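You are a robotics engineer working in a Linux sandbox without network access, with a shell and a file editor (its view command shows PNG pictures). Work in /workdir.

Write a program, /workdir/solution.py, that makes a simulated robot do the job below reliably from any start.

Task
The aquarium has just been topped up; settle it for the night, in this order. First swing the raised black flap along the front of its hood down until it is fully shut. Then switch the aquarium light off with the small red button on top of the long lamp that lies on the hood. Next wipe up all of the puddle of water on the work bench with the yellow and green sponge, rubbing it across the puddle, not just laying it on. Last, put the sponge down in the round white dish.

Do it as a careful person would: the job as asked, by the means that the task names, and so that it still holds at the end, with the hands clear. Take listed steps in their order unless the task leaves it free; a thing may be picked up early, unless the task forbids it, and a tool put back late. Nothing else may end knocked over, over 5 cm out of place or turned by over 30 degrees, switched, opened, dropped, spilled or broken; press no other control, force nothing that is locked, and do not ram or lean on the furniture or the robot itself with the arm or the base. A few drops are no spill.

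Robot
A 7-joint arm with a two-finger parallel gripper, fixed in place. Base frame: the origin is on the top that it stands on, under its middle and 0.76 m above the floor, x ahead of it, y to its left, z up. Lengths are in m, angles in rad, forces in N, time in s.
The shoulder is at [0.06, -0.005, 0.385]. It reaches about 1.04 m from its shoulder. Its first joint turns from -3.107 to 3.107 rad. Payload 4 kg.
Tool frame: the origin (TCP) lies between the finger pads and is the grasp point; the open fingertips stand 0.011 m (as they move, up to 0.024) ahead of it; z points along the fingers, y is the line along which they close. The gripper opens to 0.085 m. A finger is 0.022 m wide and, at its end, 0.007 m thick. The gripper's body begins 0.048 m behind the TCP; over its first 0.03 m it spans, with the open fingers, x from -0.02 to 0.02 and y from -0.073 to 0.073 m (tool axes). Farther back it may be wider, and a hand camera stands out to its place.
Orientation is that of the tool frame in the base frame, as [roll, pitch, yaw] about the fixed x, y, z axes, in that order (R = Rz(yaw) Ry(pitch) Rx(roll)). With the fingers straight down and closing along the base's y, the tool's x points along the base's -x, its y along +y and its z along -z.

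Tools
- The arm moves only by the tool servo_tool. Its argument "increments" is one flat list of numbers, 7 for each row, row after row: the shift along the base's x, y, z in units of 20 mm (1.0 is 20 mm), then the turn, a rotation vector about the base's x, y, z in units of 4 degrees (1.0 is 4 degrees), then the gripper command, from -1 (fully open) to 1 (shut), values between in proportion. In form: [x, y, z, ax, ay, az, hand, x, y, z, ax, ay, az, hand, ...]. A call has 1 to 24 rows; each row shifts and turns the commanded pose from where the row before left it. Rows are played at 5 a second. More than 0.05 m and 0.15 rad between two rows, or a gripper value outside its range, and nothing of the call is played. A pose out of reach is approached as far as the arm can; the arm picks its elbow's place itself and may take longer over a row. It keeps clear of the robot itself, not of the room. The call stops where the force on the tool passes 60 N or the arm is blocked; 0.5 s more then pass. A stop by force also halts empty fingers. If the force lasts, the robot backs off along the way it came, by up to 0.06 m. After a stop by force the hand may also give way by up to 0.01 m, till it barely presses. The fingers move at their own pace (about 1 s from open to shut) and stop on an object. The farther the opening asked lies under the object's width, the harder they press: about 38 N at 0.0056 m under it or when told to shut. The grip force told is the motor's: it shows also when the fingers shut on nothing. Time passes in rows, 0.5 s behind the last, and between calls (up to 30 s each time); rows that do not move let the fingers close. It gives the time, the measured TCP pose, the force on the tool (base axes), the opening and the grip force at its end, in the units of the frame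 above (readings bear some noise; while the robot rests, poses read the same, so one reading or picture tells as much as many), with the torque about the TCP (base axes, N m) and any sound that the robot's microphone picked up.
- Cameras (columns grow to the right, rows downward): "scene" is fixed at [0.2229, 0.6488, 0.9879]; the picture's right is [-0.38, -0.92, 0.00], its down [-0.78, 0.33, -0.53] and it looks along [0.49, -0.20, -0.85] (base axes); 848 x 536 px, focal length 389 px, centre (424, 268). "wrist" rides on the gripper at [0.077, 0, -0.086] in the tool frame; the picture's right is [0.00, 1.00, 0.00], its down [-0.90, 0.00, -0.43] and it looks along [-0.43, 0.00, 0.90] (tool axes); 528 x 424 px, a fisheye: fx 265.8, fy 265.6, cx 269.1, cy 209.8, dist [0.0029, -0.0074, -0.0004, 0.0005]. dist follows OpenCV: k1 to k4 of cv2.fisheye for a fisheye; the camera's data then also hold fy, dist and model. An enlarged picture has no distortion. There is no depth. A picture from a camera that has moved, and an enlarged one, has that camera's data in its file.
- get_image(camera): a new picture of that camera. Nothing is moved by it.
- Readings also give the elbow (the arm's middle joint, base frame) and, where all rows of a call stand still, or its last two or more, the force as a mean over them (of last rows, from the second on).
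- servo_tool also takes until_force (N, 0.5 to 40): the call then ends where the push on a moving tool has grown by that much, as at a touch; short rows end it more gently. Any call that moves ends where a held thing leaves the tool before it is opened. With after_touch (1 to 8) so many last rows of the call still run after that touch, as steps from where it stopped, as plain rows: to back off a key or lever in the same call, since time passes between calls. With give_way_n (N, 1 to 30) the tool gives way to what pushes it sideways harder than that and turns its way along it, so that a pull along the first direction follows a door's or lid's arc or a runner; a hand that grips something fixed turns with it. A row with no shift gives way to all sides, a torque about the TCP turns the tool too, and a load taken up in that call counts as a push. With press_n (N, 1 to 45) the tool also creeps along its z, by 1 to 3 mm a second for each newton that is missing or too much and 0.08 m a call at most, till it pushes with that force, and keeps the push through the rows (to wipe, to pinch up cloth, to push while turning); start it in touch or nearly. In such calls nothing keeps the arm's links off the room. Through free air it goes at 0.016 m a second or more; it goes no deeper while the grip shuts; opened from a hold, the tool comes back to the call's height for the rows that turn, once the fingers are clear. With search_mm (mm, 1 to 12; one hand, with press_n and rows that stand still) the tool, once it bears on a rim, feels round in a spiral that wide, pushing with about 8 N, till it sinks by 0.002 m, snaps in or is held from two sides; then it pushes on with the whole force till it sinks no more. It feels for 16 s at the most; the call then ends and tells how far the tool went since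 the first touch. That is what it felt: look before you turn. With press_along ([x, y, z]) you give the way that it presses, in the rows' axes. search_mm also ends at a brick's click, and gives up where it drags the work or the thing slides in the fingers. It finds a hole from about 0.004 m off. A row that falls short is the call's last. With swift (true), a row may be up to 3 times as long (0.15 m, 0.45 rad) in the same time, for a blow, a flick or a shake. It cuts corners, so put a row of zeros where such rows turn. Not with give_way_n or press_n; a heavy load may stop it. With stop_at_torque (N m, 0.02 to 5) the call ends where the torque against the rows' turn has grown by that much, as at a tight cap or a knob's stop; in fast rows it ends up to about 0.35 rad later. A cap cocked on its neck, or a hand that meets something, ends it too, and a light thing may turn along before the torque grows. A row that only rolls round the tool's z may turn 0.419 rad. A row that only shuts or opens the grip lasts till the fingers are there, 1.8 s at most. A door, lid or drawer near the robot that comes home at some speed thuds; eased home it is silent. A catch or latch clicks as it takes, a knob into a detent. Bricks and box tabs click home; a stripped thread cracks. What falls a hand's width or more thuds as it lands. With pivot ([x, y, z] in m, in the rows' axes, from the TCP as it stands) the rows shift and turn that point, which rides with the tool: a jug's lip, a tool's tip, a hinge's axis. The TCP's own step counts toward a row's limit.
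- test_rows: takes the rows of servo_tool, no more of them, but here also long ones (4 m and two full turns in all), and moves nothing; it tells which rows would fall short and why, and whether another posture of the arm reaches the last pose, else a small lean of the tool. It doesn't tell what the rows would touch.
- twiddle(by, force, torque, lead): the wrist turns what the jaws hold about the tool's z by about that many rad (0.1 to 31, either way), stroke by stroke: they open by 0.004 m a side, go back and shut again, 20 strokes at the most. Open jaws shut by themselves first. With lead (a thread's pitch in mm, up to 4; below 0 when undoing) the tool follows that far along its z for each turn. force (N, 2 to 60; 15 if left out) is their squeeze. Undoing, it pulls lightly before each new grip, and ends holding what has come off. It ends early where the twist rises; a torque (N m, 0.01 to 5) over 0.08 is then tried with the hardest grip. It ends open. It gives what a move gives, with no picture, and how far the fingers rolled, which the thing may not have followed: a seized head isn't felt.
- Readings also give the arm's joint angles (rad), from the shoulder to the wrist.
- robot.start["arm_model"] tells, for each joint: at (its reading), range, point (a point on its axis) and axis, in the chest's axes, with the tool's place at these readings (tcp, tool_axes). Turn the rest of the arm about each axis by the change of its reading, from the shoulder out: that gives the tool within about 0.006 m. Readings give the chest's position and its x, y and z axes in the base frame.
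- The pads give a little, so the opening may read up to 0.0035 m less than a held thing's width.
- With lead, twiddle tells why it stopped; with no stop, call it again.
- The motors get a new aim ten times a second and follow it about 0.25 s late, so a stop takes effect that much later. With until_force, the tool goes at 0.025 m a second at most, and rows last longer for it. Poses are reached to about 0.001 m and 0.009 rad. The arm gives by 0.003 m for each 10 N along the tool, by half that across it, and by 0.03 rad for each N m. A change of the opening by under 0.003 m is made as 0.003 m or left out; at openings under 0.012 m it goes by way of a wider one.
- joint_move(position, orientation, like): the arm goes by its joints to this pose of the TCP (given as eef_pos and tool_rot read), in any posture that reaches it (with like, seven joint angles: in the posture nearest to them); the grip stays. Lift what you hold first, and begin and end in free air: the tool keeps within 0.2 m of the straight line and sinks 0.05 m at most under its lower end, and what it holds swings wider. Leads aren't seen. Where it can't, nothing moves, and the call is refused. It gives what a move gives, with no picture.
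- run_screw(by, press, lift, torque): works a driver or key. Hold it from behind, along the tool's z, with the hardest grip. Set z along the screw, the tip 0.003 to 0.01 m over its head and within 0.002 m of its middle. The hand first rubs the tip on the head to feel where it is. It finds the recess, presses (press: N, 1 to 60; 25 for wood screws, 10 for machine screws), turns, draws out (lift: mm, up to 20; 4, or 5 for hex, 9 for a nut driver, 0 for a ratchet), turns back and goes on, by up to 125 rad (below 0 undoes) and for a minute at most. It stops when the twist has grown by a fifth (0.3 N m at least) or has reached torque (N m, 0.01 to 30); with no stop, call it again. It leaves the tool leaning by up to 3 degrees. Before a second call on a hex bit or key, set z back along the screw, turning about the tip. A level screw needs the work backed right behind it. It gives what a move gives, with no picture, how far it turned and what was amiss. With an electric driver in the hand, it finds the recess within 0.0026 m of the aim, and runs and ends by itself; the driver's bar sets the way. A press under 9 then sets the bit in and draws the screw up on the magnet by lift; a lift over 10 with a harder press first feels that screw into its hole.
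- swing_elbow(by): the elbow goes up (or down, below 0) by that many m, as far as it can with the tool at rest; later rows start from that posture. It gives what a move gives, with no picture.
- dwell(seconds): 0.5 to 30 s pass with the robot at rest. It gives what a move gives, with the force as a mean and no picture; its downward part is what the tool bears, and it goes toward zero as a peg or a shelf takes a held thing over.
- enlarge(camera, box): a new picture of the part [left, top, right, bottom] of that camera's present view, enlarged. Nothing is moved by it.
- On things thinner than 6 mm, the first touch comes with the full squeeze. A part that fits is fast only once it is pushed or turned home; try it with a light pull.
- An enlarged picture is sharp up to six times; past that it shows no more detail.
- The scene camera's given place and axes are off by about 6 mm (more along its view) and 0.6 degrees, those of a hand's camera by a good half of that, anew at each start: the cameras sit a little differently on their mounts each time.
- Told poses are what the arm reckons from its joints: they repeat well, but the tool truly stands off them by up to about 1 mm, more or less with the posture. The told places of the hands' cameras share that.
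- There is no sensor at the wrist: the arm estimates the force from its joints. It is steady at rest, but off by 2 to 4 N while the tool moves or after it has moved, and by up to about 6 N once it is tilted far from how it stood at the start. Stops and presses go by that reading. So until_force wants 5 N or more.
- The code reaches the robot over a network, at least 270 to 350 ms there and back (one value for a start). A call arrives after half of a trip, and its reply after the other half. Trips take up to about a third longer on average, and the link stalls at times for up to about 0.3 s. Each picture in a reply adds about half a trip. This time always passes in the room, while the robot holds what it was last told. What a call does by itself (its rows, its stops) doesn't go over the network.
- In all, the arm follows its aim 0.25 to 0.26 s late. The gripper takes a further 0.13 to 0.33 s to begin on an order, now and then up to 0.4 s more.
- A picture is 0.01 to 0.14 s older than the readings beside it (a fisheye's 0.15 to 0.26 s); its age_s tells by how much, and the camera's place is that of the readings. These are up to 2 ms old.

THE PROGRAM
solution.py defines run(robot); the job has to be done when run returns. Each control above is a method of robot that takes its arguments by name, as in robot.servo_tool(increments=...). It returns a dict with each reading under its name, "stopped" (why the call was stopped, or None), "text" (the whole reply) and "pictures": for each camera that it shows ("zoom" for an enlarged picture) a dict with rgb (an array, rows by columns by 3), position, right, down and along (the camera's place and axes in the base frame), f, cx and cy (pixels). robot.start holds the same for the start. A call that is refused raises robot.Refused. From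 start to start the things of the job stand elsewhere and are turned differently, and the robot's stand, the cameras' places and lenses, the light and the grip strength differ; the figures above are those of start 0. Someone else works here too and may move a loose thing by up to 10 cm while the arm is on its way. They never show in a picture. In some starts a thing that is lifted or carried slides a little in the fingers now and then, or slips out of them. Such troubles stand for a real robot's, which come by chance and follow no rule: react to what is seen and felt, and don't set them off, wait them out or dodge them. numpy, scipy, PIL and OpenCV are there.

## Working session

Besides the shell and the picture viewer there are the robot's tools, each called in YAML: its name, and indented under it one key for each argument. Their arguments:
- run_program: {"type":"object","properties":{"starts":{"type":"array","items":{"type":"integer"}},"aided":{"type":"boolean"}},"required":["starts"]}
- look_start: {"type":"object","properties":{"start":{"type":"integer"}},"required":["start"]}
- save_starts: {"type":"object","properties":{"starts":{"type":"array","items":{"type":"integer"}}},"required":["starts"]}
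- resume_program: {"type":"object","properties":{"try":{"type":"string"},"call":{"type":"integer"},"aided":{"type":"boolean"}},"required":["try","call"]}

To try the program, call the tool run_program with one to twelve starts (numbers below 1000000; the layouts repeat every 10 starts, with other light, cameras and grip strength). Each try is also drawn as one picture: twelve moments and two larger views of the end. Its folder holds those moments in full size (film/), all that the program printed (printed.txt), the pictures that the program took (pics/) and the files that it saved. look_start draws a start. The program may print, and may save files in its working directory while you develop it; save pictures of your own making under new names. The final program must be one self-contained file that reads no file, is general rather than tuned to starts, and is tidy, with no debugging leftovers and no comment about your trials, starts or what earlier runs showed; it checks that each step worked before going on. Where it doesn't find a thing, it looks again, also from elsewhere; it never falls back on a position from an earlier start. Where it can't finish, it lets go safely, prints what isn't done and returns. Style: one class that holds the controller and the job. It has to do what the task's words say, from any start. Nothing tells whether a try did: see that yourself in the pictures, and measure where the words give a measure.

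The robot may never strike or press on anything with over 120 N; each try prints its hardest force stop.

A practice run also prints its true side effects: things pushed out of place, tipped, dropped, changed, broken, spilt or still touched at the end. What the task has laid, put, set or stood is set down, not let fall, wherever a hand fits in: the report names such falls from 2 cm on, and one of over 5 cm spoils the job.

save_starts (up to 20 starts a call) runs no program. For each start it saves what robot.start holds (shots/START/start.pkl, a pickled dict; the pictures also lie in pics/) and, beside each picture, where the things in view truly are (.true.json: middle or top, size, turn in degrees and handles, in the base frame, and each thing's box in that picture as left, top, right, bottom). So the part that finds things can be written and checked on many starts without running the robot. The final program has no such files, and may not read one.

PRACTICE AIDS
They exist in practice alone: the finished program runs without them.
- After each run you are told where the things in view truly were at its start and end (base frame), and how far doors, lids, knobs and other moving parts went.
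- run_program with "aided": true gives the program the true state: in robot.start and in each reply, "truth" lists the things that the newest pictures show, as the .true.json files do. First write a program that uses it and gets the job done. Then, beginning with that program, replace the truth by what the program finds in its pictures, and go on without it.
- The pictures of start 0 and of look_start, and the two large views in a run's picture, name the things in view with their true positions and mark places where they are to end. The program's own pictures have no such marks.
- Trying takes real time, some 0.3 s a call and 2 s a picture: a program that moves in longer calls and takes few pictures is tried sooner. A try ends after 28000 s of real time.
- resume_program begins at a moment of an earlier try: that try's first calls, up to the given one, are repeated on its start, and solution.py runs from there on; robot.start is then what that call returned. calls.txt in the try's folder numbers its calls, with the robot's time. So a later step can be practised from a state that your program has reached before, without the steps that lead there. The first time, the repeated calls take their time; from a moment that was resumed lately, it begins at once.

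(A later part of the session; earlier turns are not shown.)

View /workdir/v/sc.png

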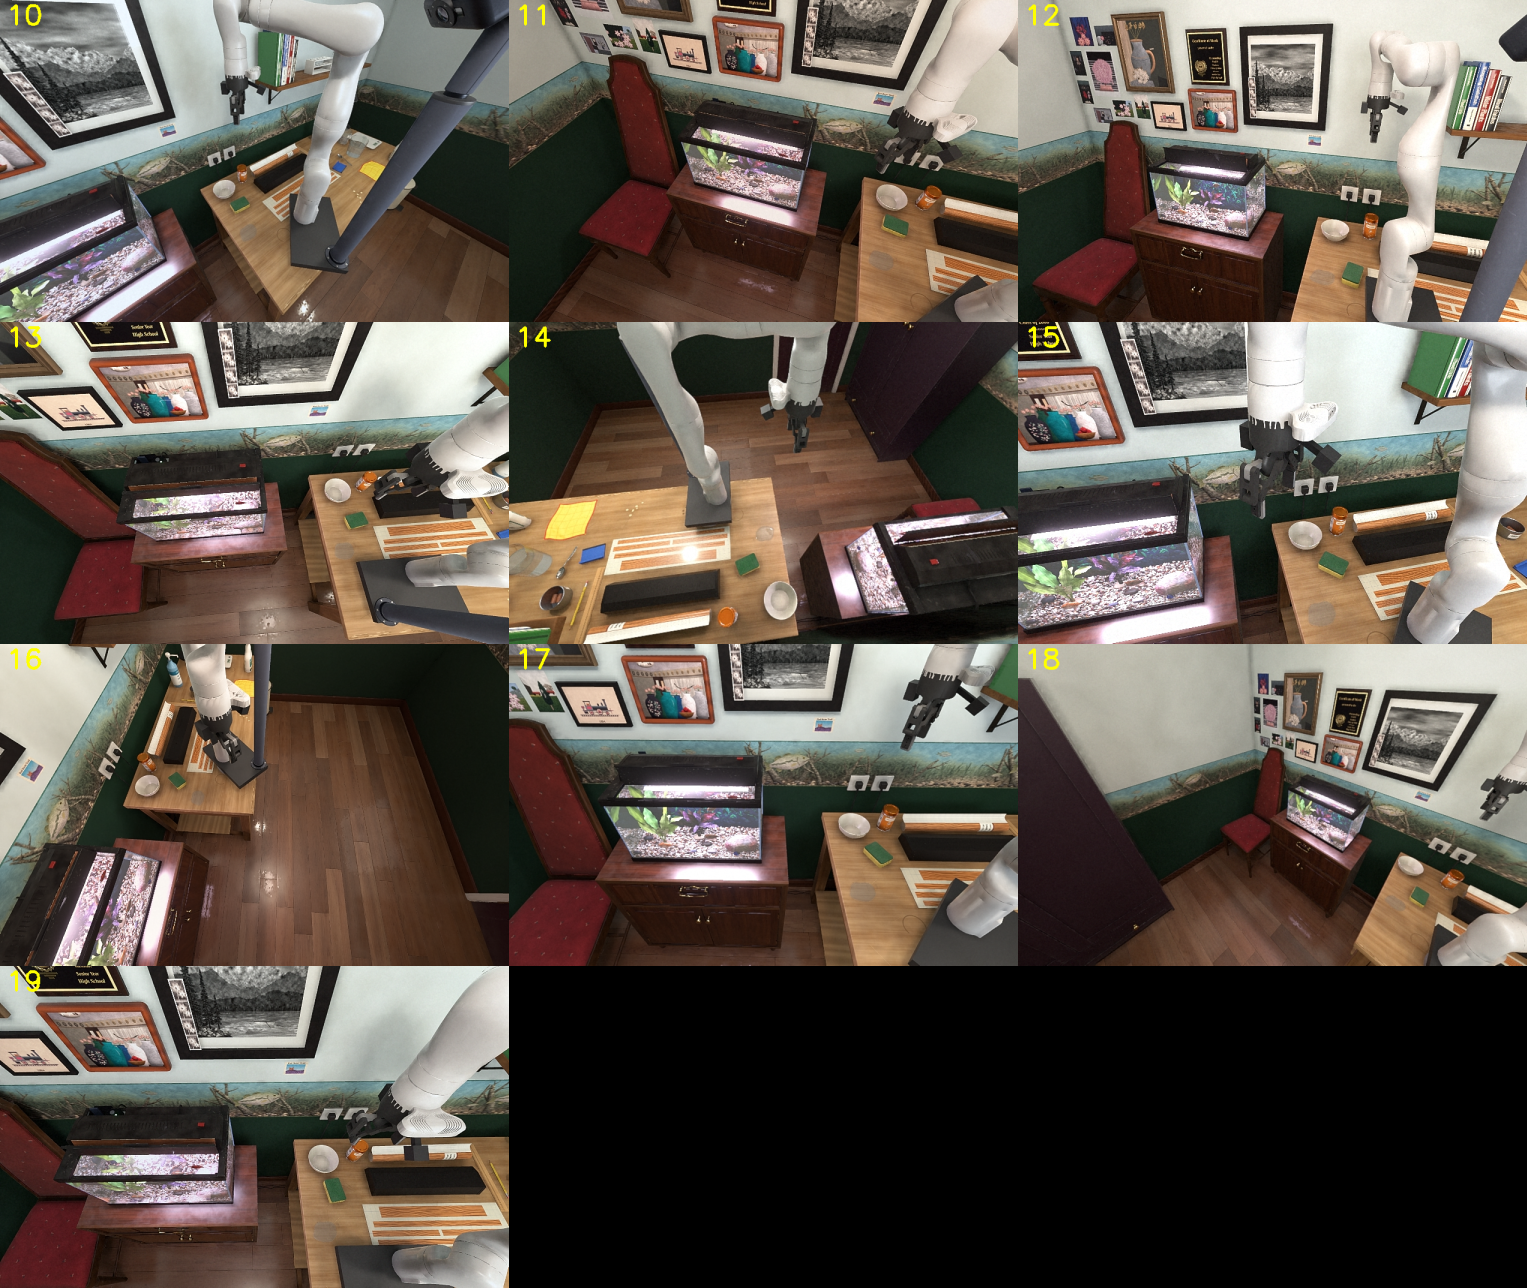

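```bash
mkdir -p /workdir/dev; cd /workdir; cat > dev/base.py <<'EOF'
import numpy as np, cv2, pickle
from scipy.spatial.transform import Rotation as Rot
np.set_printoptions(precision=4, suppress=True, linewidth=200)
UP = np.array([0., 0., 1.])
def unit(v):
    v = np.asarray(v, float); return v / np.linalg.norm(v)
def frame(z, x):
    z = unit(z); x = unit(x - z * (x @ z)); return np.column_stack([x, np.cross(z, x), z])
class Base:
    def __init__(s, robot):
        s.r = robot; s.st = robot.start; s.grip = -1.0; s.n = 0
        s.model = robot.start.get('arm_model')
    @property
    def p(s): return np.array(s.st['eef_pos'], float)
    @property
    def R(s): return Rot.from_euler('xyz', s.st['tool_rot']).as_matrix()
    def show(s, tag=''):
        t = s.st
        print(tag, 't', t['clock'], 'p', t['eef_pos'], 'F', t['ft_force'], 'M', t['moment'], 'gap', t['finger_gap'], t['grip_force'], 'q', t['joint angles'], 'el', t['elbow'], 'stop', t['stopped'])
    def play(s, rows, **kw):
        s.st = s.r.servo_tool(increments=[float(v) for r in rows for v in r], **kw); return s.st
    def rows(s, p, R, step=0.04, turn=0.14, p0=None, R0=None):
        p0 = s.p if p0 is None else p0; R0 = s.R if R0 is None else R0
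        d = p - p0; w = Rot.from_matrix(R @ R0.T).as_rotvec()
        n = max(1, int(np.ceil(max(np.linalg.norm(d) / step, np.linalg.norm(w) / turn))))
        return [[*(d / n / 0.02), *(np.degrees(w) / n / 4), s.grip]] * n
    def move(s, p, R=None, step=0.04, **kw):
        R = s.R if R is None else R
        rows = s.rows(np.asarray(p, float), R, step)
        for i in range(0, len(rows), 24):
            s.play(rows[i:i + 24], **kw)
            if s.st['stopped']: break
        return s.st
    def roll(s, a):
        z = s.R[:, 2]; n = int(np.ceil(abs(a) / 0.3))
        if n: s.play([[0, 0, 0, *(z * np.degrees(a) / n / 4), s.grip]] * n)
    def hand(s, g):
        s.grip = g; s.play([[0] * 6 + [g]] * 2)
    def pic(s, name, cam='wrist', box=None):
        r = s.r.get_image(camera=cam) if box is None else s.r.enlarge(camera=cam, box=box)
        pic = r['pictures'][cam if box is None else 'zoom']
        pickle.dump(pic, open(f'{name}.pkl', 'wb'))
        cv2.imwrite(f'{name}.png', pic['rgb'][..., ::-1])
        return pic
    def truth(s):
        return {t['name']: t for t in s.r.start['truth']}
EOF
cat > dev/ex1.py <<'EOF'
def run(robot):
    b = Base(robot); T = b.truth()
    B = np.array(T['strip light button']['centre']); a = unit(T['feeding flap']['axis']); n = np.cross(UP, a)
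    H = lambda x, y, z: B + a * x + n * y + UP * z
    b.show('start')
    out = unit([B[0] - 0.06, B[1], 0])
    b.roll(-b.st['joint angles'][6]); b.show('rolled'); print(b.st['text']); print(b.st['pictures'].keys())
    R = frame(-UP, out)
    b.move(np.array([0.06, 0, 0]) + out * 0.4 + UP * 0.55, R); b.show('hub'); b.pic('hub')
    t = np.radians(45); R = frame(out * np.sin(t) - UP * np.cos(t), out + UP)
    b.move(np.array([0.06, 0, 0]) + out * 0.55 + UP * 0.58, R); b.show('v1'); b.pic('v1')
    t = np.radians(50); R = frame(a * np.sin(t) - UP * np.cos(t), a + UP)
    b.move(H(-0.06, 0.07, 0.15), R); b.show('v2'); b.pic('v2')
    b.pic('v2z', box=[100, 20, 430, 285])
    b.move(H(-0.06, 0.14, 0.12), R); b.show('v3'); b.pic('v3')
    t = np.radians(45); R = frame(a * np.sin(t) - UP * np.cos(t), a + UP)
    b.hand(1)
    b.move(H(-0.03, 0.04, 0.08), R); b.show('v4'); b.pic('v4'); b.pic('s4', 'scene'); b.pic('s4z', 'scene', [400, 40, 680, 240])
    b.move(H(-0.16, 0.10, 0.06), R); b.show('v5'); b.pic('v5')
    b.hand(-1)
    b.move(np.array([0.06, 0, 0]) + out * 0.4 + UP * 0.5, frame(-UP, out)); b.show('hub')
    S = np.array(T['sponge']['centre'])
    b.move(H(-0.45, 0.2, -0.15), frame(-UP, a)); b.show('b1'); b.pic('b1')
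    t = np.radians(25); R = frame(a * np.sin(t) - UP * np.cos(t), a + UP)
    b.move(H(-0.45, 0.2, -0.15), R); b.show('b2'); b.pic('b2'); b.pic('b2z', box=[100, 20, 430, 285])
EOF
cat dev/base.py dev/ex1.py > solution.py
```

```text
(no output)
```

run_program:
  starts: [0]
  aided: true

```text
start 0: the program ran to its end; ended at 24 s after 24 calls; force stops 0; side effects: sponge was laid on the spill, not wiped over it; picture: runs/003_start0/film.png
truly, at the start (base frame, m): feeding flap middle [0.876, 0.365, 0.373], turned to 85.0 degrees (shut 0.0, open 100.0); strip light button middle [0.814, 0.192, 0.385], slid to -0.0 (shut 0.0, open 0.003); sponge middle [0.391, -0.08, 0.016]; plastic dish middle [0.502, -0.163, 0.025], turned -135.0 degrees; red goldfish middle [0.74, 0.272, 0.302], turned 49.0 degrees
truly, at the end (base frame, m): feeding flap middle [0.876, 0.365, 0.373], turned to 85.0 degrees (shut 0.0, open 100.0); strip light button middle [0.814, 0.192, 0.385], slid to -0.0 (shut 0.0, open 0.003); sponge middle [0.391, -0.08, 0.016]; plastic dish middle [0.502, -0.163, 0.025], turned -135.0 degrees; red goldfish middle [0.74, 0.272, 0.302], turned 49.0 degrees
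truly, parts that move: feeding flap turns from 0 (shut) to 100 (open) degrees: 85 at the start, 85 to 85 on the way, 85 at the end; strip light button slides from 0 (shut) to 3 (open) mm: -0 at the start, -0 to -0 on the way, -0 at the end
q [0.044, 0.274, -0.55, 1.124, 0.147, 1.78, 2.595] el [0.1707, -0.0019, 0.7909] stop None
rolled t 2.1 p [0.4289, 0.1634, 0.546] F [0.5, -0.5, 1.1] M [0.06, 0.01, 0.08] gap 0.0851 0.0 q [-0.288, 0.717, -1.806, 1.126, 0.81, 2.051, 3.053] el [0.3168, -0.0901, 0.7061] stop None
clock: 2.1
eef_pos: [0.4289, 0.1634, 0.546]
tool_rot: [-3.138, 0.002, -2.091]
ft_force: [0.5, -0.5, 1.1]
moment: [0.06, 0.01, 0.08]
finger_gap: 0.0851
grip_force: 0.0
joint angles: [-0.288, 0.717, -1.806, 1.126, 0.81, 2.051, 3.053]
elbow: [0.3168, -0.0901, 0.7061]
out of reach, approached as far as the arm can: row 4 (row 4: joint 6, 7 at its end (1 is at the shoulder); short by 0.001 m and 0.105 rad)
joints allow a turn about the tool's z of: [6.283, 0.0]
chest position: [-0.0, 0.0001, 0.3849]
chest axes: [[1.0, 0.0, 0.0], [0.0, 1.0, 0.0], [0.0, 0.0, 1.0]]
dict_keys([])
hub t 3.3 p [0.4287, 0.1637, 0.5461] F [0.0, -0.8, -0.2] M [0.28, 0.0, 0.02] gap 0.0851 0.1 q [-0.286, 0.717, -1.806, 1.126, 0.81, 2.053, 3.061] el [0.3168, -0.0901, 0.7061] stop None
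v1 t 5.0 p [0.4289, 0.1636, 0.5452] F [-0.2, -2.7, -0.3] M [0.5, -0.15, 0.24] gap 0.0851 0.0 q [-0.288, 0.719, -1.808, 1.129, 0.812, 2.051, 3.067] el [0.3181, -0.0901, 0.705] stop None
v2 t 6.6 p [0.4289, 0.1639, 0.545] F [-0.6, -0.8, -0.1] M [0.23, -0.16, 0.11] gap 0.0851 0.1 q [-0.298, 0.717, -1.819, 1.143, 0.815, 2.039, 3.072] el [0.3162, -0.093, 0.7061] stop None
v3 t 8.8 p [0.429, 0.1644, 0.5429] F [0.3, 0.2, 0.3] M [-0.07, 0.14, 0.1] gap 0.0851 0.1 q [-0.295, 0.728, -1.838, 1.155, 0.834, 2.042, 3.063] el [0.3199, -0.0929, 0.7032] stop None
v4 t 13.0 p [0.4297, 0.1647, 0.5422] F [0.3, -0.4, -0.2] M [0.11, -0.07, 0.23] gap 0.0 28.2 q [-0.293, 0.731, -1.838, 1.155, 0.836, 2.04, 3.07] el [0.3199, -0.0928, 0.7019] stop None
v5 t 15.8 p [0.4297, 0.1653, 0.5408] F [1.9, -1.3, 0.0] M [0.11, 0.18, 0.22] gap 0.0 28.2 q [-0.286, 0.745, -1.864, 1.166, 0.86, 2.051, 3.058] el [0.3249, -0.0919, 0.6981] stop None
hub t 20.0 p [0.4299, 0.1651, 0.5397] F [2.3, -1.6, -0.1] M [0.27, 0.21, 0.15] gap 0.0851 0.0 q [-0.288, 0.747, -1.866, 1.169, 0.86, 2.049, 3.063] el [0.326, -0.0931, 0.6981] stop None
b1 t 21.2 p [0.4283, 0.1639, 0.5369] F [1.4, -2.5, 1.1] M [0.37, 0.16, 0.24] gap 0.0851 0.1 q [-0.3, 0.766, -1.908, 1.199, 0.878, 2.049, 3.06] el [0.33, -0.098, 0.6921] stop None
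b2 t 22.8 p [0.4274, 0.1622, 0.5325] F [0.9, -0.3, 0.6] M [0.02, 0.08, 0.0] gap 0.0851 0.1 q [-0.305, 0.782, -1.934, 1.225, 0.897, 2.051, 3.06] el [0.334, -0.1011, 0.688] stop None
```

```bash
cd /workdir; sed -i "s/b.roll(-b.st\['joint angles'\]\[6\])/b.roll(b.st['joint angles'][6])/" dev/ex1.py; cat dev/base.py dev/ex1.py > solution.py; ls runs/003_start0 runs/003_start0/*/ | head -70; cat runs/003_start0/calls.txt | head
```

```text
runs/003_start0:
b1.pkl
b1.png
b2.pkl
b2.png
b2z.pkl
b2z.png
calls.txt
film
film.png
hub.pkl
hub.png
pics
printed.txt
s4.pkl
s4.png
s4z.pkl
s4z.png
solution.py
v1.pkl
v1.png
v2.pkl
v2.png
v2z.pkl
v2z.png
v3.pkl
v3.png
v4.pkl
v4.png
v5.pkl
v5.png

runs/003_start0/film/:
00_0s.png
01_0s.png
02_5s.png
03_5s.png
04_12s.png
05_12s.png
06_14s.png
07_14s.png
08_20s.png
09_20s.png
10_24s.png
11_24s.png

runs/003_start0/pics/:
000_scene.json
000_scene.png
000_wrist.json
000_wrist.png
003_wrist.json
003_wrist.png
005_wrist.json
005_wrist.png
008_wrist.json
008_wrist.png
009_zoom.json
009_zoom.png
011_wrist.json
011_wrist.png
015_wrist.json
015_wrist.png
016_scene.json
016_scene.png
017_zoom.json
017_zoom.png
019_wrist.json
019_wrist.png
024_wrist.json
1 2.1 s servo_tool
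2 3.3 s servo_tool
3 3.6 s get_image
4 5.0 s servo_tool
5 5.3 s get_image
6 6.6 s servo_tool
7 7.0 s get_image
8 7.5 s enlarge
9 8.8 s servo_tool
10 9.3 s get_image
```

run_program:
  starts: [0]
  aided: true

```text
start 0: the program ran to its end; ended at 35 s after 24 calls; force stops 0; side effects: sponge was laid on the spill, not wiped over it; picture: runs/004_start0/film.png
truly, at the start (base frame, m): feeding flap middle [0.876, 0.365, 0.373], turned to 85.0 degrees (shut 0.0, open 100.0); strip light button middle [0.814, 0.192, 0.385], slid to -0.0 (shut 0.0, open 0.003); sponge middle [0.391, -0.08, 0.016]; plastic dish middle [0.502, -0.163, 0.025], turned -135.0 degrees; red goldfish middle [0.74, 0.272, 0.302], turned 49.0 degrees
truly, at the end (base frame, m): feeding flap middle [0.876, 0.365, 0.373], turned to 85.0 degrees (shut 0.0, open 100.0); strip light button middle [0.814, 0.192, 0.385], slid to -0.0 (shut 0.0, open 0.003); sponge middle [0.391, -0.08, 0.016]; plastic dish middle [0.502, -0.163, 0.025], turned -135.0 degrees; lid middle [0.417, -0.29, 0.104], turned -135.0 degrees; fish flakes middle [0.417, -0.29, 0.055], turned -135.0 degrees; short woodgrain strip middle [0.088, -0.149, 0.004], turned -135.0 degrees; strip light plug middle [0.593, -0.31, 0.14], turned -135.0 degrees; filter plug middle [0.515, -0.387, 0.14], turned -135.0 degrees
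truly, parts that move: feeding flap turns from 0 (shut) to 100 (open) degrees: 85 at the start, 85 to 85 on the way, 85 at the end; strip light button slides from 0 (shut) to 3 (open) mm: -0 at the start, -0 to -0 on the way, -0 at the end; filter button slides from 0 (shut) to 3 (open) mm: -0 at the start, -0 to -0 on the way, -0 at the end
start t 0.0 p [0.4299, 0.1629, 0.5475] F [0.0, 0.0, 0.0] M [0.0, 0.0, 0.0] gap 0.0851 0.1 q [0.044, 0.274, -0.55, 1.124, 0.147, 1.78, 2.595] el [0.1707, -0.0019, 0.7909] stop None
rolled t 3.2 p [0.4299, 0.1627, 0.5471] F [0.5, 0.5, 0.3] M [-0.04, 0.1, 0.22] gap 0.0851 0.1 q [0.757, 0.237, 0.496, 1.154, -0.117, 1.778, 0.244] el [0.1381, 0.0661, 0.793] stop None
clock: 3.2
eef_pos: [0.4299, 0.1627, 0.5471]
tool_rot: [-3.14, 0.001, 0.543]
ft_force: [0.5, 0.5, 0.3]
moment: [-0.04, 0.1, 0.22]
finger_gap: 0.0851
grip_force: 0.1
joint angles: [0.757, 0.237, 0.496, 1.154, -0.117, 1.778, 0.244]
elbow: [0.1381, 0.0661, 0.793]
joints allow a turn about the tool's z of: [3.84, -2.967]
chest position: [-0.0, 0.0001, 0.3849]
chest axes: [[1.0, 0.0, 0.0], [0.0, 1.0, 0.0], [0.0, 0.0, 1.0]]
dict_keys([])
hub t 4.8 p [0.4478, 0.0982, 0.5507] F [0.4, -0.2, 0.6] M [0.03, -0.11, -0.03] gap 0.0851 0.1 q [0.653, 0.232, 0.571, 1.155, -0.124, 1.787, 0.129] el [0.144, 0.0558, 0.793] stop None
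v1 t 7.4 p [0.5922, 0.1367, 0.5797] F [3.6, -1.3, 0.0] M [-0.04, 0.43, 0.3] gap 0.0851 0.0 q [0.73, 0.03, 0.501, 1.564, -0.033, 0.768, 0.03] el [0.076, 0.006, 0.805] stop None
v2 t 10.8 p [0.7222, 0.1993, 0.5354] F [3.2, -1.1, -0.7] M [0.04, 0.29, 0.33] gap 0.0851 0.0 q [0.023, 0.45, -0.063, 1.22, -0.686, 0.867, 1.007] el [0.2431, -0.0011, 0.764] stop None
v3 t 13.8 p [0.6731, 0.2478, 0.5042] F [3.2, -2.4, -1.5] M [0.34, 0.23, 0.48] gap 0.0851 0.0 q [0.112, 0.363, -0.096, 1.45, -0.686, 0.682, 0.997] el [0.208, 0.011, 0.778] stop None
v4 t 19.0 p [0.7646, 0.2011, 0.466] F [3.9, -2.2, -1.7] M [0.31, 0.25, 0.52] gap 0.0 28.1 q [0.061, 0.611, -0.038, 1.103, -0.606, 0.878, 0.963] el [0.301, 0.0091, 0.73] stop None
v5 t 23.1 p [0.6303, 0.1488, 0.4441] F [3.5, -0.4, 0.1] M [0.06, 0.44, 0.34] gap 0.0 28.3 q [-0.14, 0.314, -0.162, 1.662, -0.766, 0.721, 1.262] el [0.1871, -0.0231, 0.7851] stop None
hub t 28.8 p [0.4477, 0.0982, 0.4995] F [-0.4, -0.2, 0.0] M [0.03, -0.1, 0.08] gap 0.0851 0.1 q [0.504, 0.201, 0.34, 1.34, -0.07, 1.607, 0.075] el [0.1379, 0.0371, 0.7969] stop None
b1 t 31.2 p [0.3536, 0.0146, 0.2343] F [2.2, -1.3, 2.8] M [0.19, 0.38, 0.08] gap 0.0851 0.2 q [0.269, 0.246, 0.267, 2.246, -0.103, 0.661, 0.862] el [0.1619, 0.0221, 0.7919] stop None
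b2 t 33.8 p [0.3554, 0.0159, 0.2357] F [2.0, -0.4, 0.1] M [-0.09, 0.35, 0.35] gap 0.0851 0.0 q [-0.543, 0.195, -0.209, 2.489, -0.934, 0.436, 1.977] el [0.1261, -0.0458, 0.798] stop None
```

```bash
cd /workdir; cat > dev/mont.py <<'EOF'
import sys,cv2,numpy as np
def mont(ims,cols,h=None,names=None):
    h=h or ims[0].shape[0]
    ims=[cv2.resize(i,None,fx=h/i.shape[0],fy=h/i.shape[0],interpolation=cv2.INTER_AREA if h<i.shape[0] else cv2.INTER_CUBIC) for i in ims]
    w=max(i.shape[1] for i in ims); out=np.zeros((h*((len(ims)+cols-1)//cols),w*cols,3),np.uint8)
    for k,i in enumerate(ims):
        i=np.ascontiguousarray(i if i.ndim==3 else np.dstack([i]*3))
        if names: cv2.putText(i,str(names[k]),(4,16),0,.5,(0,255,255),1)
        out[k//cols*h:k//cols*h+i.shape[0],k%cols*w:k%cols*w+i.shape[1]]=i[:h]
    return out
if __name__=='__main__':
    f=sys.argv[4:]
    cv2.imwrite(sys.argv[1],mont([cv2.imread(x) for x in f],int(sys.argv[2]),int(sys.argv[3]),['/'.join(x.split('/')[-3:]).replace('runs/','').replace('pics/','') for x in f]))
EOF
cd runs/004_start0; python3 ../../dev/mont.py ../../v/m.png 3 500 hub.png v1.png v2.png v3.png v4.png v5.png b1.png b2.png s4z.png; python3 -c "
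import pickle
for n in ('v2z','s4z'):
    p=pickle.load(open(n+'.pkl','rb'));print({k:(v.shape if k=='rgb' else v) for k,v in p.items()})"
```

```text
{'position': array([0.7105, 0.1878, 0.649 ]), 'right': array([ 7.088e-01, -7.055e-01, -4.000e-04]), 'down': array([-0.6403, -0.643 , -0.4202]), 'along': array([ 0.2963,  0.2981, -0.9075]), 'f': 287.9, 'cx': 273.4, 'cy': 368.5, 'age_s': 0.225, 'rgb': (528, 528, 3)}
{'position': array([0.2229, 0.6488, 0.9879]), 'right': array([-0.3837, -0.9235,  0.    ]), 'down': array([-0.7824,  0.3251, -0.5312]), 'along': array([ 0.4905, -0.2038, -0.8472]), 'f': 1041.3, 'cx': 113.1, 'cy': 611.0, 'age_s': 0.134, 'rgb': (536, 848, 3)}
```

View /workdir/v/m.png

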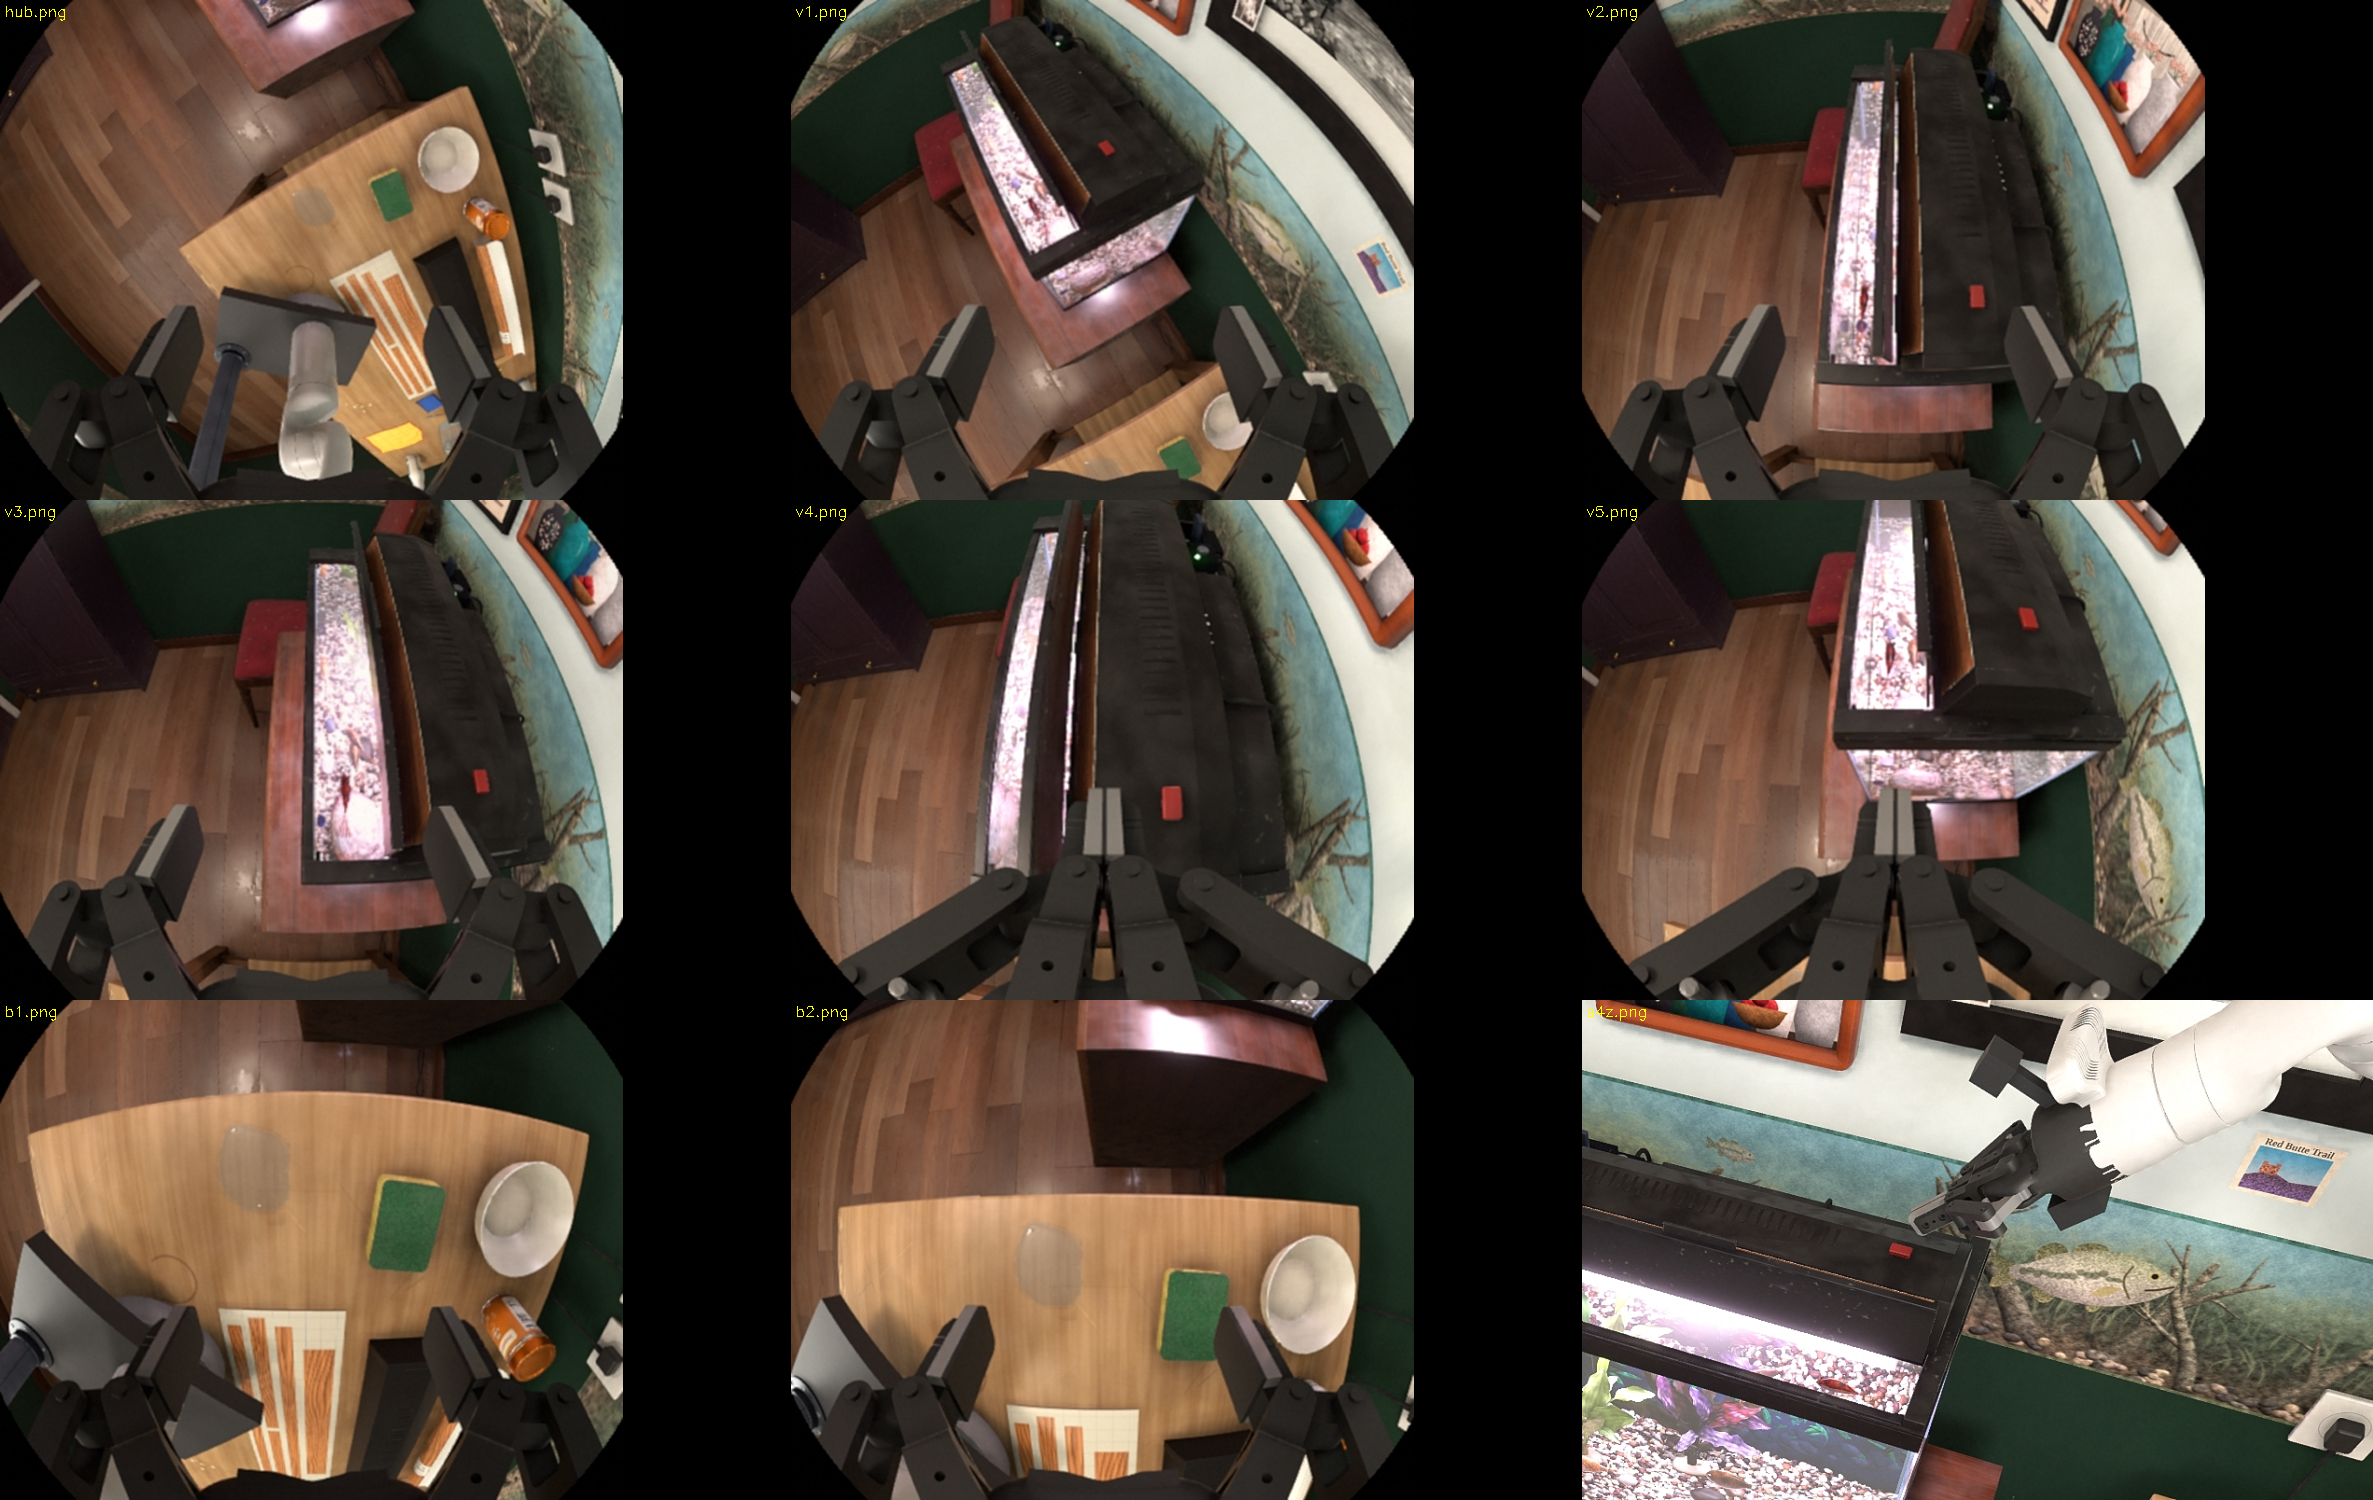

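View /workdir/runs/004_start0/v2z.png

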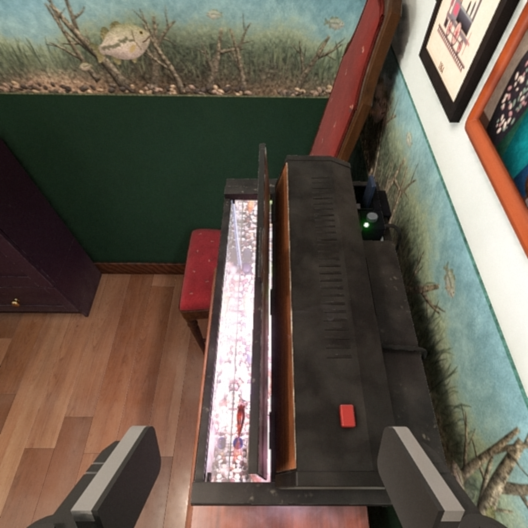

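View /workdir/runs/004_start0/b2z.png

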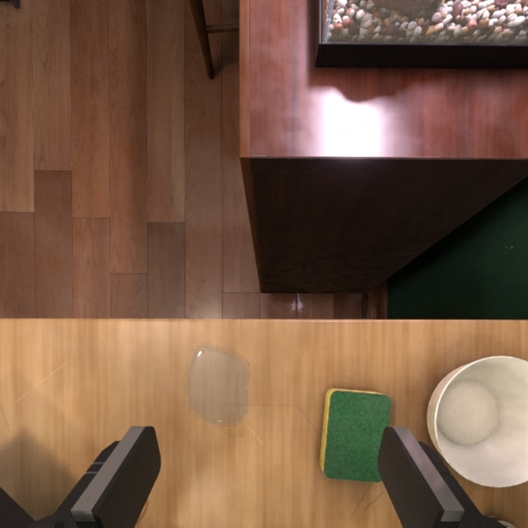

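```bash
cd /workdir; cat > dev/cam.py <<'EOF'
import numpy as np, cv2, pickle, json
class View:
    def __init__(s, pic):
        s.rgb = np.asarray(pic['rgb']); s.o = np.array(pic['position'], float)
        s.A = np.array([pic['right'], pic['down'], pic['along']], float)
        s.f = np.array([pic['f'], pic.get('fy', pic['f'])]); s.c = np.array([pic['cx'], pic['cy']])
        s.fish = pic.get('model') == 'fisheye'; s.k = np.array(pic.get('dist', [0] * 4), float)
    def bend(s, t):
        t2 = t * t; k = s.k
        return t * (1 + t2 * (k[0] + t2 * (k[1] + t2 * (k[2] + t2 * k[3]))))
    def pixel(s, P):
        q = (np.asarray(P, float) - s.o) @ s.A.T
        if s.fish:
            r = np.maximum(np.hypot(q[..., 0], q[..., 1]), 1e-9)
            m = s.bend(np.minimum(np.arctan2(r, q[..., 2]), 1.6)) / r
        else: m = 1 / np.maximum(q[..., 2], 1e-6)
        return q[..., :2] * m[..., None] * s.f + s.c
    def ray(s, uv):
        m = (np.asarray(uv, float) - s.c) / s.f
        if s.fish:
            d = np.maximum(np.linalg.norm(m, axis=-1), 1e-9); t = d.copy()
            for _ in range(6): t = t - (s.bend(t) - d)
            q = np.concatenate([m * (np.sin(t) / d)[..., None], np.cos(t)[..., None]], -1)
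        else:
            q = np.concatenate([m, np.ones_like(m[..., :1])], -1); q /= np.linalg.norm(q, axis=-1, keepdims=True)
        return q @ s.A
    def at(s, uv, z):
        d = s.ray(uv); return s.o + d * ((z - s.o[2]) / d[..., 2])[..., None]
    def plan(s, o, ex, ey, w, h, res):
        u, v = np.meshgrid(np.arange(w), np.arange(h))
        P = o + u[..., None] * res * ex + v[..., None] * res * ey
        uv = s.pixel(P).astype(np.float32)
        return cv2.remap(s.rgb, uv[..., 0], uv[..., 1], cv2.INTER_CUBIC)
def load(f):
    if f.endswith('.pkl'): return pickle.load(open(f, 'rb'))
    d = json.load(open(f[:-4] + '.json')); d['rgb'] = cv2.imread(f)[..., ::-1].copy(); return d
EOF
cat > dev/t1.py <<'EOF'
import sys; sys.path.insert(0,'dev')
from cam import *; from mont import mont
B=np.array([0.814,0.192,0.385]);a=np.array([1,1,0])/2**.5;n=np.array([-1,1,0])/2**.5;U=np.array([0,0,1.])
ims=[]
for z in (0.331,0.382):
  for f in ('v1','v2','v3','v4','v5'):
    v=View(load(f'runs/004_start0/{f}.pkl'))
    print(f,v.pixel(B+U*.003))
    im=v.plan(B+a*.45+n*.2+U*(z-.385),-n,-a,380,600,.001)[...,::-1]
    im=(255*(im/255.)**.6).astype(np.uint8)
    for y in range(0,600,50): cv2.line(im,(0,y),(8,y),(0,255,0))
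    for x in range(0,380,50): cv2.line(im,(x,590),(x,600),(0,255,0))
    cv2.drawMarker(im,(200,450),(0,255,0),0,6); 
    for y in range(0,600,20): cv2.circle(im,(126,y),1,(0,255,0))
    ims.append(im)
cv2.imwrite('v/m.png',mont(ims,5))
EOF
python3 dev/t1.py
```

```text
v1 [270.12439045 127.00037534]
v2 [336.79430964 248.88973256]
v3 [407.66411357 235.92444647]
v4 [324.6882753  252.28756116]
v5 [377.99367222 101.99456612]
v1 [270.12439045 127.00037534]
v2 [336.79430964 248.88973256]
v3 [407.66411357 235.92444647]
v4 [324.6882753  252.28756116]
v5 [377.99367222 101.99456612]
```

View /workdir/v/m.png

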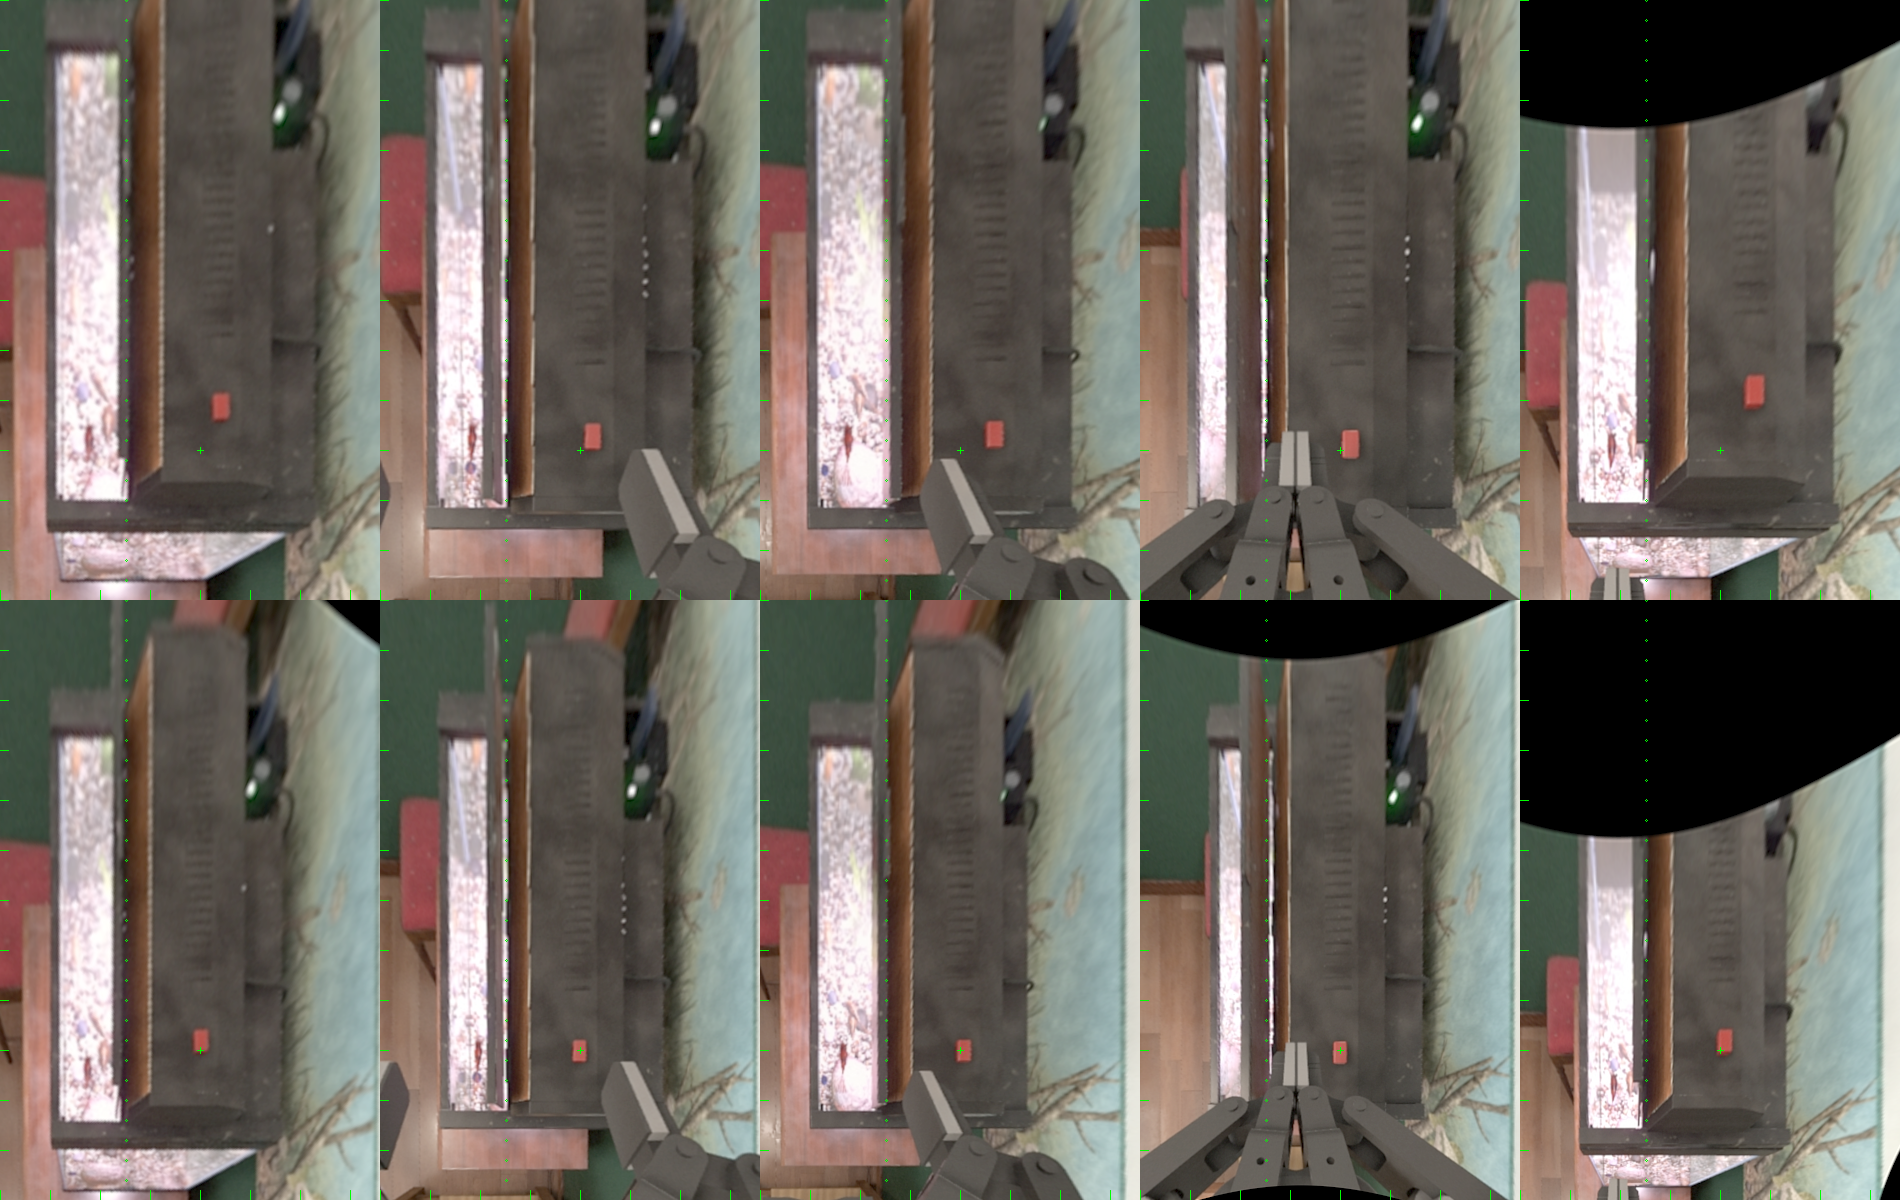

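```bash
cd /workdir; cat > dev/ex2.py <<'EOF'
def run(robot):
    b = Base(robot); T = b.truth()
    B = np.array(T['strip light button']['centre']); a = unit(T['feeding flap']['axis']); n = np.cross(UP, a)
    H = lambda x, y, z: B + a * x + n * y + UP * z
    out = unit([B[0] - 0.06, B[1], 0])
    b.roll(b.st['joint angles'][6])
    t = np.radians(60); R = frame(out * np.sin(t) - UP * np.cos(t), out + UP)
    b.move(np.array([0.06, 0, 0]) + out * 0.48 + UP * 0.6, R); b.show('v1'); b.pic('v1')
    t = np.radians(35); R = frame(a * np.sin(t) - UP * np.cos(t), a + UP)
    edge = R @ np.array([-0.011, 0, 0.024])
    b.grip = 1
    b.move(H(0.0, 0.05, 0.06) - edge, R); b.show('above'); b.pic('above')
    b.move(H(0.0, 0.05, 0.006) - edge, R, until_force=6); b.show('behind'); b.pic('behind'); b.pic('behind_s', 'scene', [400, 40, 680, 240])
    for phi in (80, 70, 60, 50, 40, 30, 20, 10):
        f = np.radians(phi); r = 0.06
        b.move(H(0.0, 0.074 + r * np.cos(f) - 0.009 * np.sin(f), -0.052 + r * np.sin(f) + 0.003) - edge, R, until_force=15); b.show(f'phi{phi}')
        print([l for l in b.st['text'].split('\n') if 'sound' in l or 'hear' in l])
        r = robot.get_image(camera='scene'); print([t['now'] for t in r['truth'] if t['name'] == 'feeding flap'])
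    b.move(b.p - UP * 0.025, R, until_force=10); b.show('home'); print(b.st['text'], b.p + edge)
    b.pic('home'); b.pic('home_s', 'scene', [400, 40, 680, 240])
    b.move(b.p + UP * 0.1, R); b.pic('shut')
    b.move(H(0, 0, 0.05) - edge, R); b.show('overb'); b.pic('overb')
    b.move(H(0, 0, 0.015) - edge, R); b.show('overb'); b.pic('overb2')
    b.move(H(0, 0, -0.015) - edge, R, until_force=10); b.show('pressed'); print(b.st['text'], b.p + edge); b.pic('pressed')
    b.move(H(0, 0, 0.05) - edge, R); b.show('overb'); print(b.st['text']); b.pic('after'); b.pic('after_s', 'scene')
    t = np.radians(50); R = frame(a * np.sin(t) - UP * np.cos(t), a + UP)
    b.move(H(-0.16, 0.10, 0.1), R); b.show('v5'); b.pic('v5')
    b.grip = -1
    b.move(np.array([0.06, 0, 0]) + out * 0.4 + UP * 0.5, frame(-UP, out)); b.show('hub'); b.pic('hub')
    b.move(np.array([0.06, 0, 0]) + out * 0.35 + UP * 0.25, frame(-UP, out)); b.show('hub2'); b.pic('hub2')
    for r_ in (0.25, 0.22, 0.19):
        P = np.array([0.06, 0, 0]) + out * r_ + UP * 0.02
        res = robot.test_rows(increments=[*((P - b.p) / 0.02), 0, 0, 0, -1]); print(r_, res)
EOF
cat dev/base.py dev/ex2.py > solution.py
```

```text
(no output)
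```

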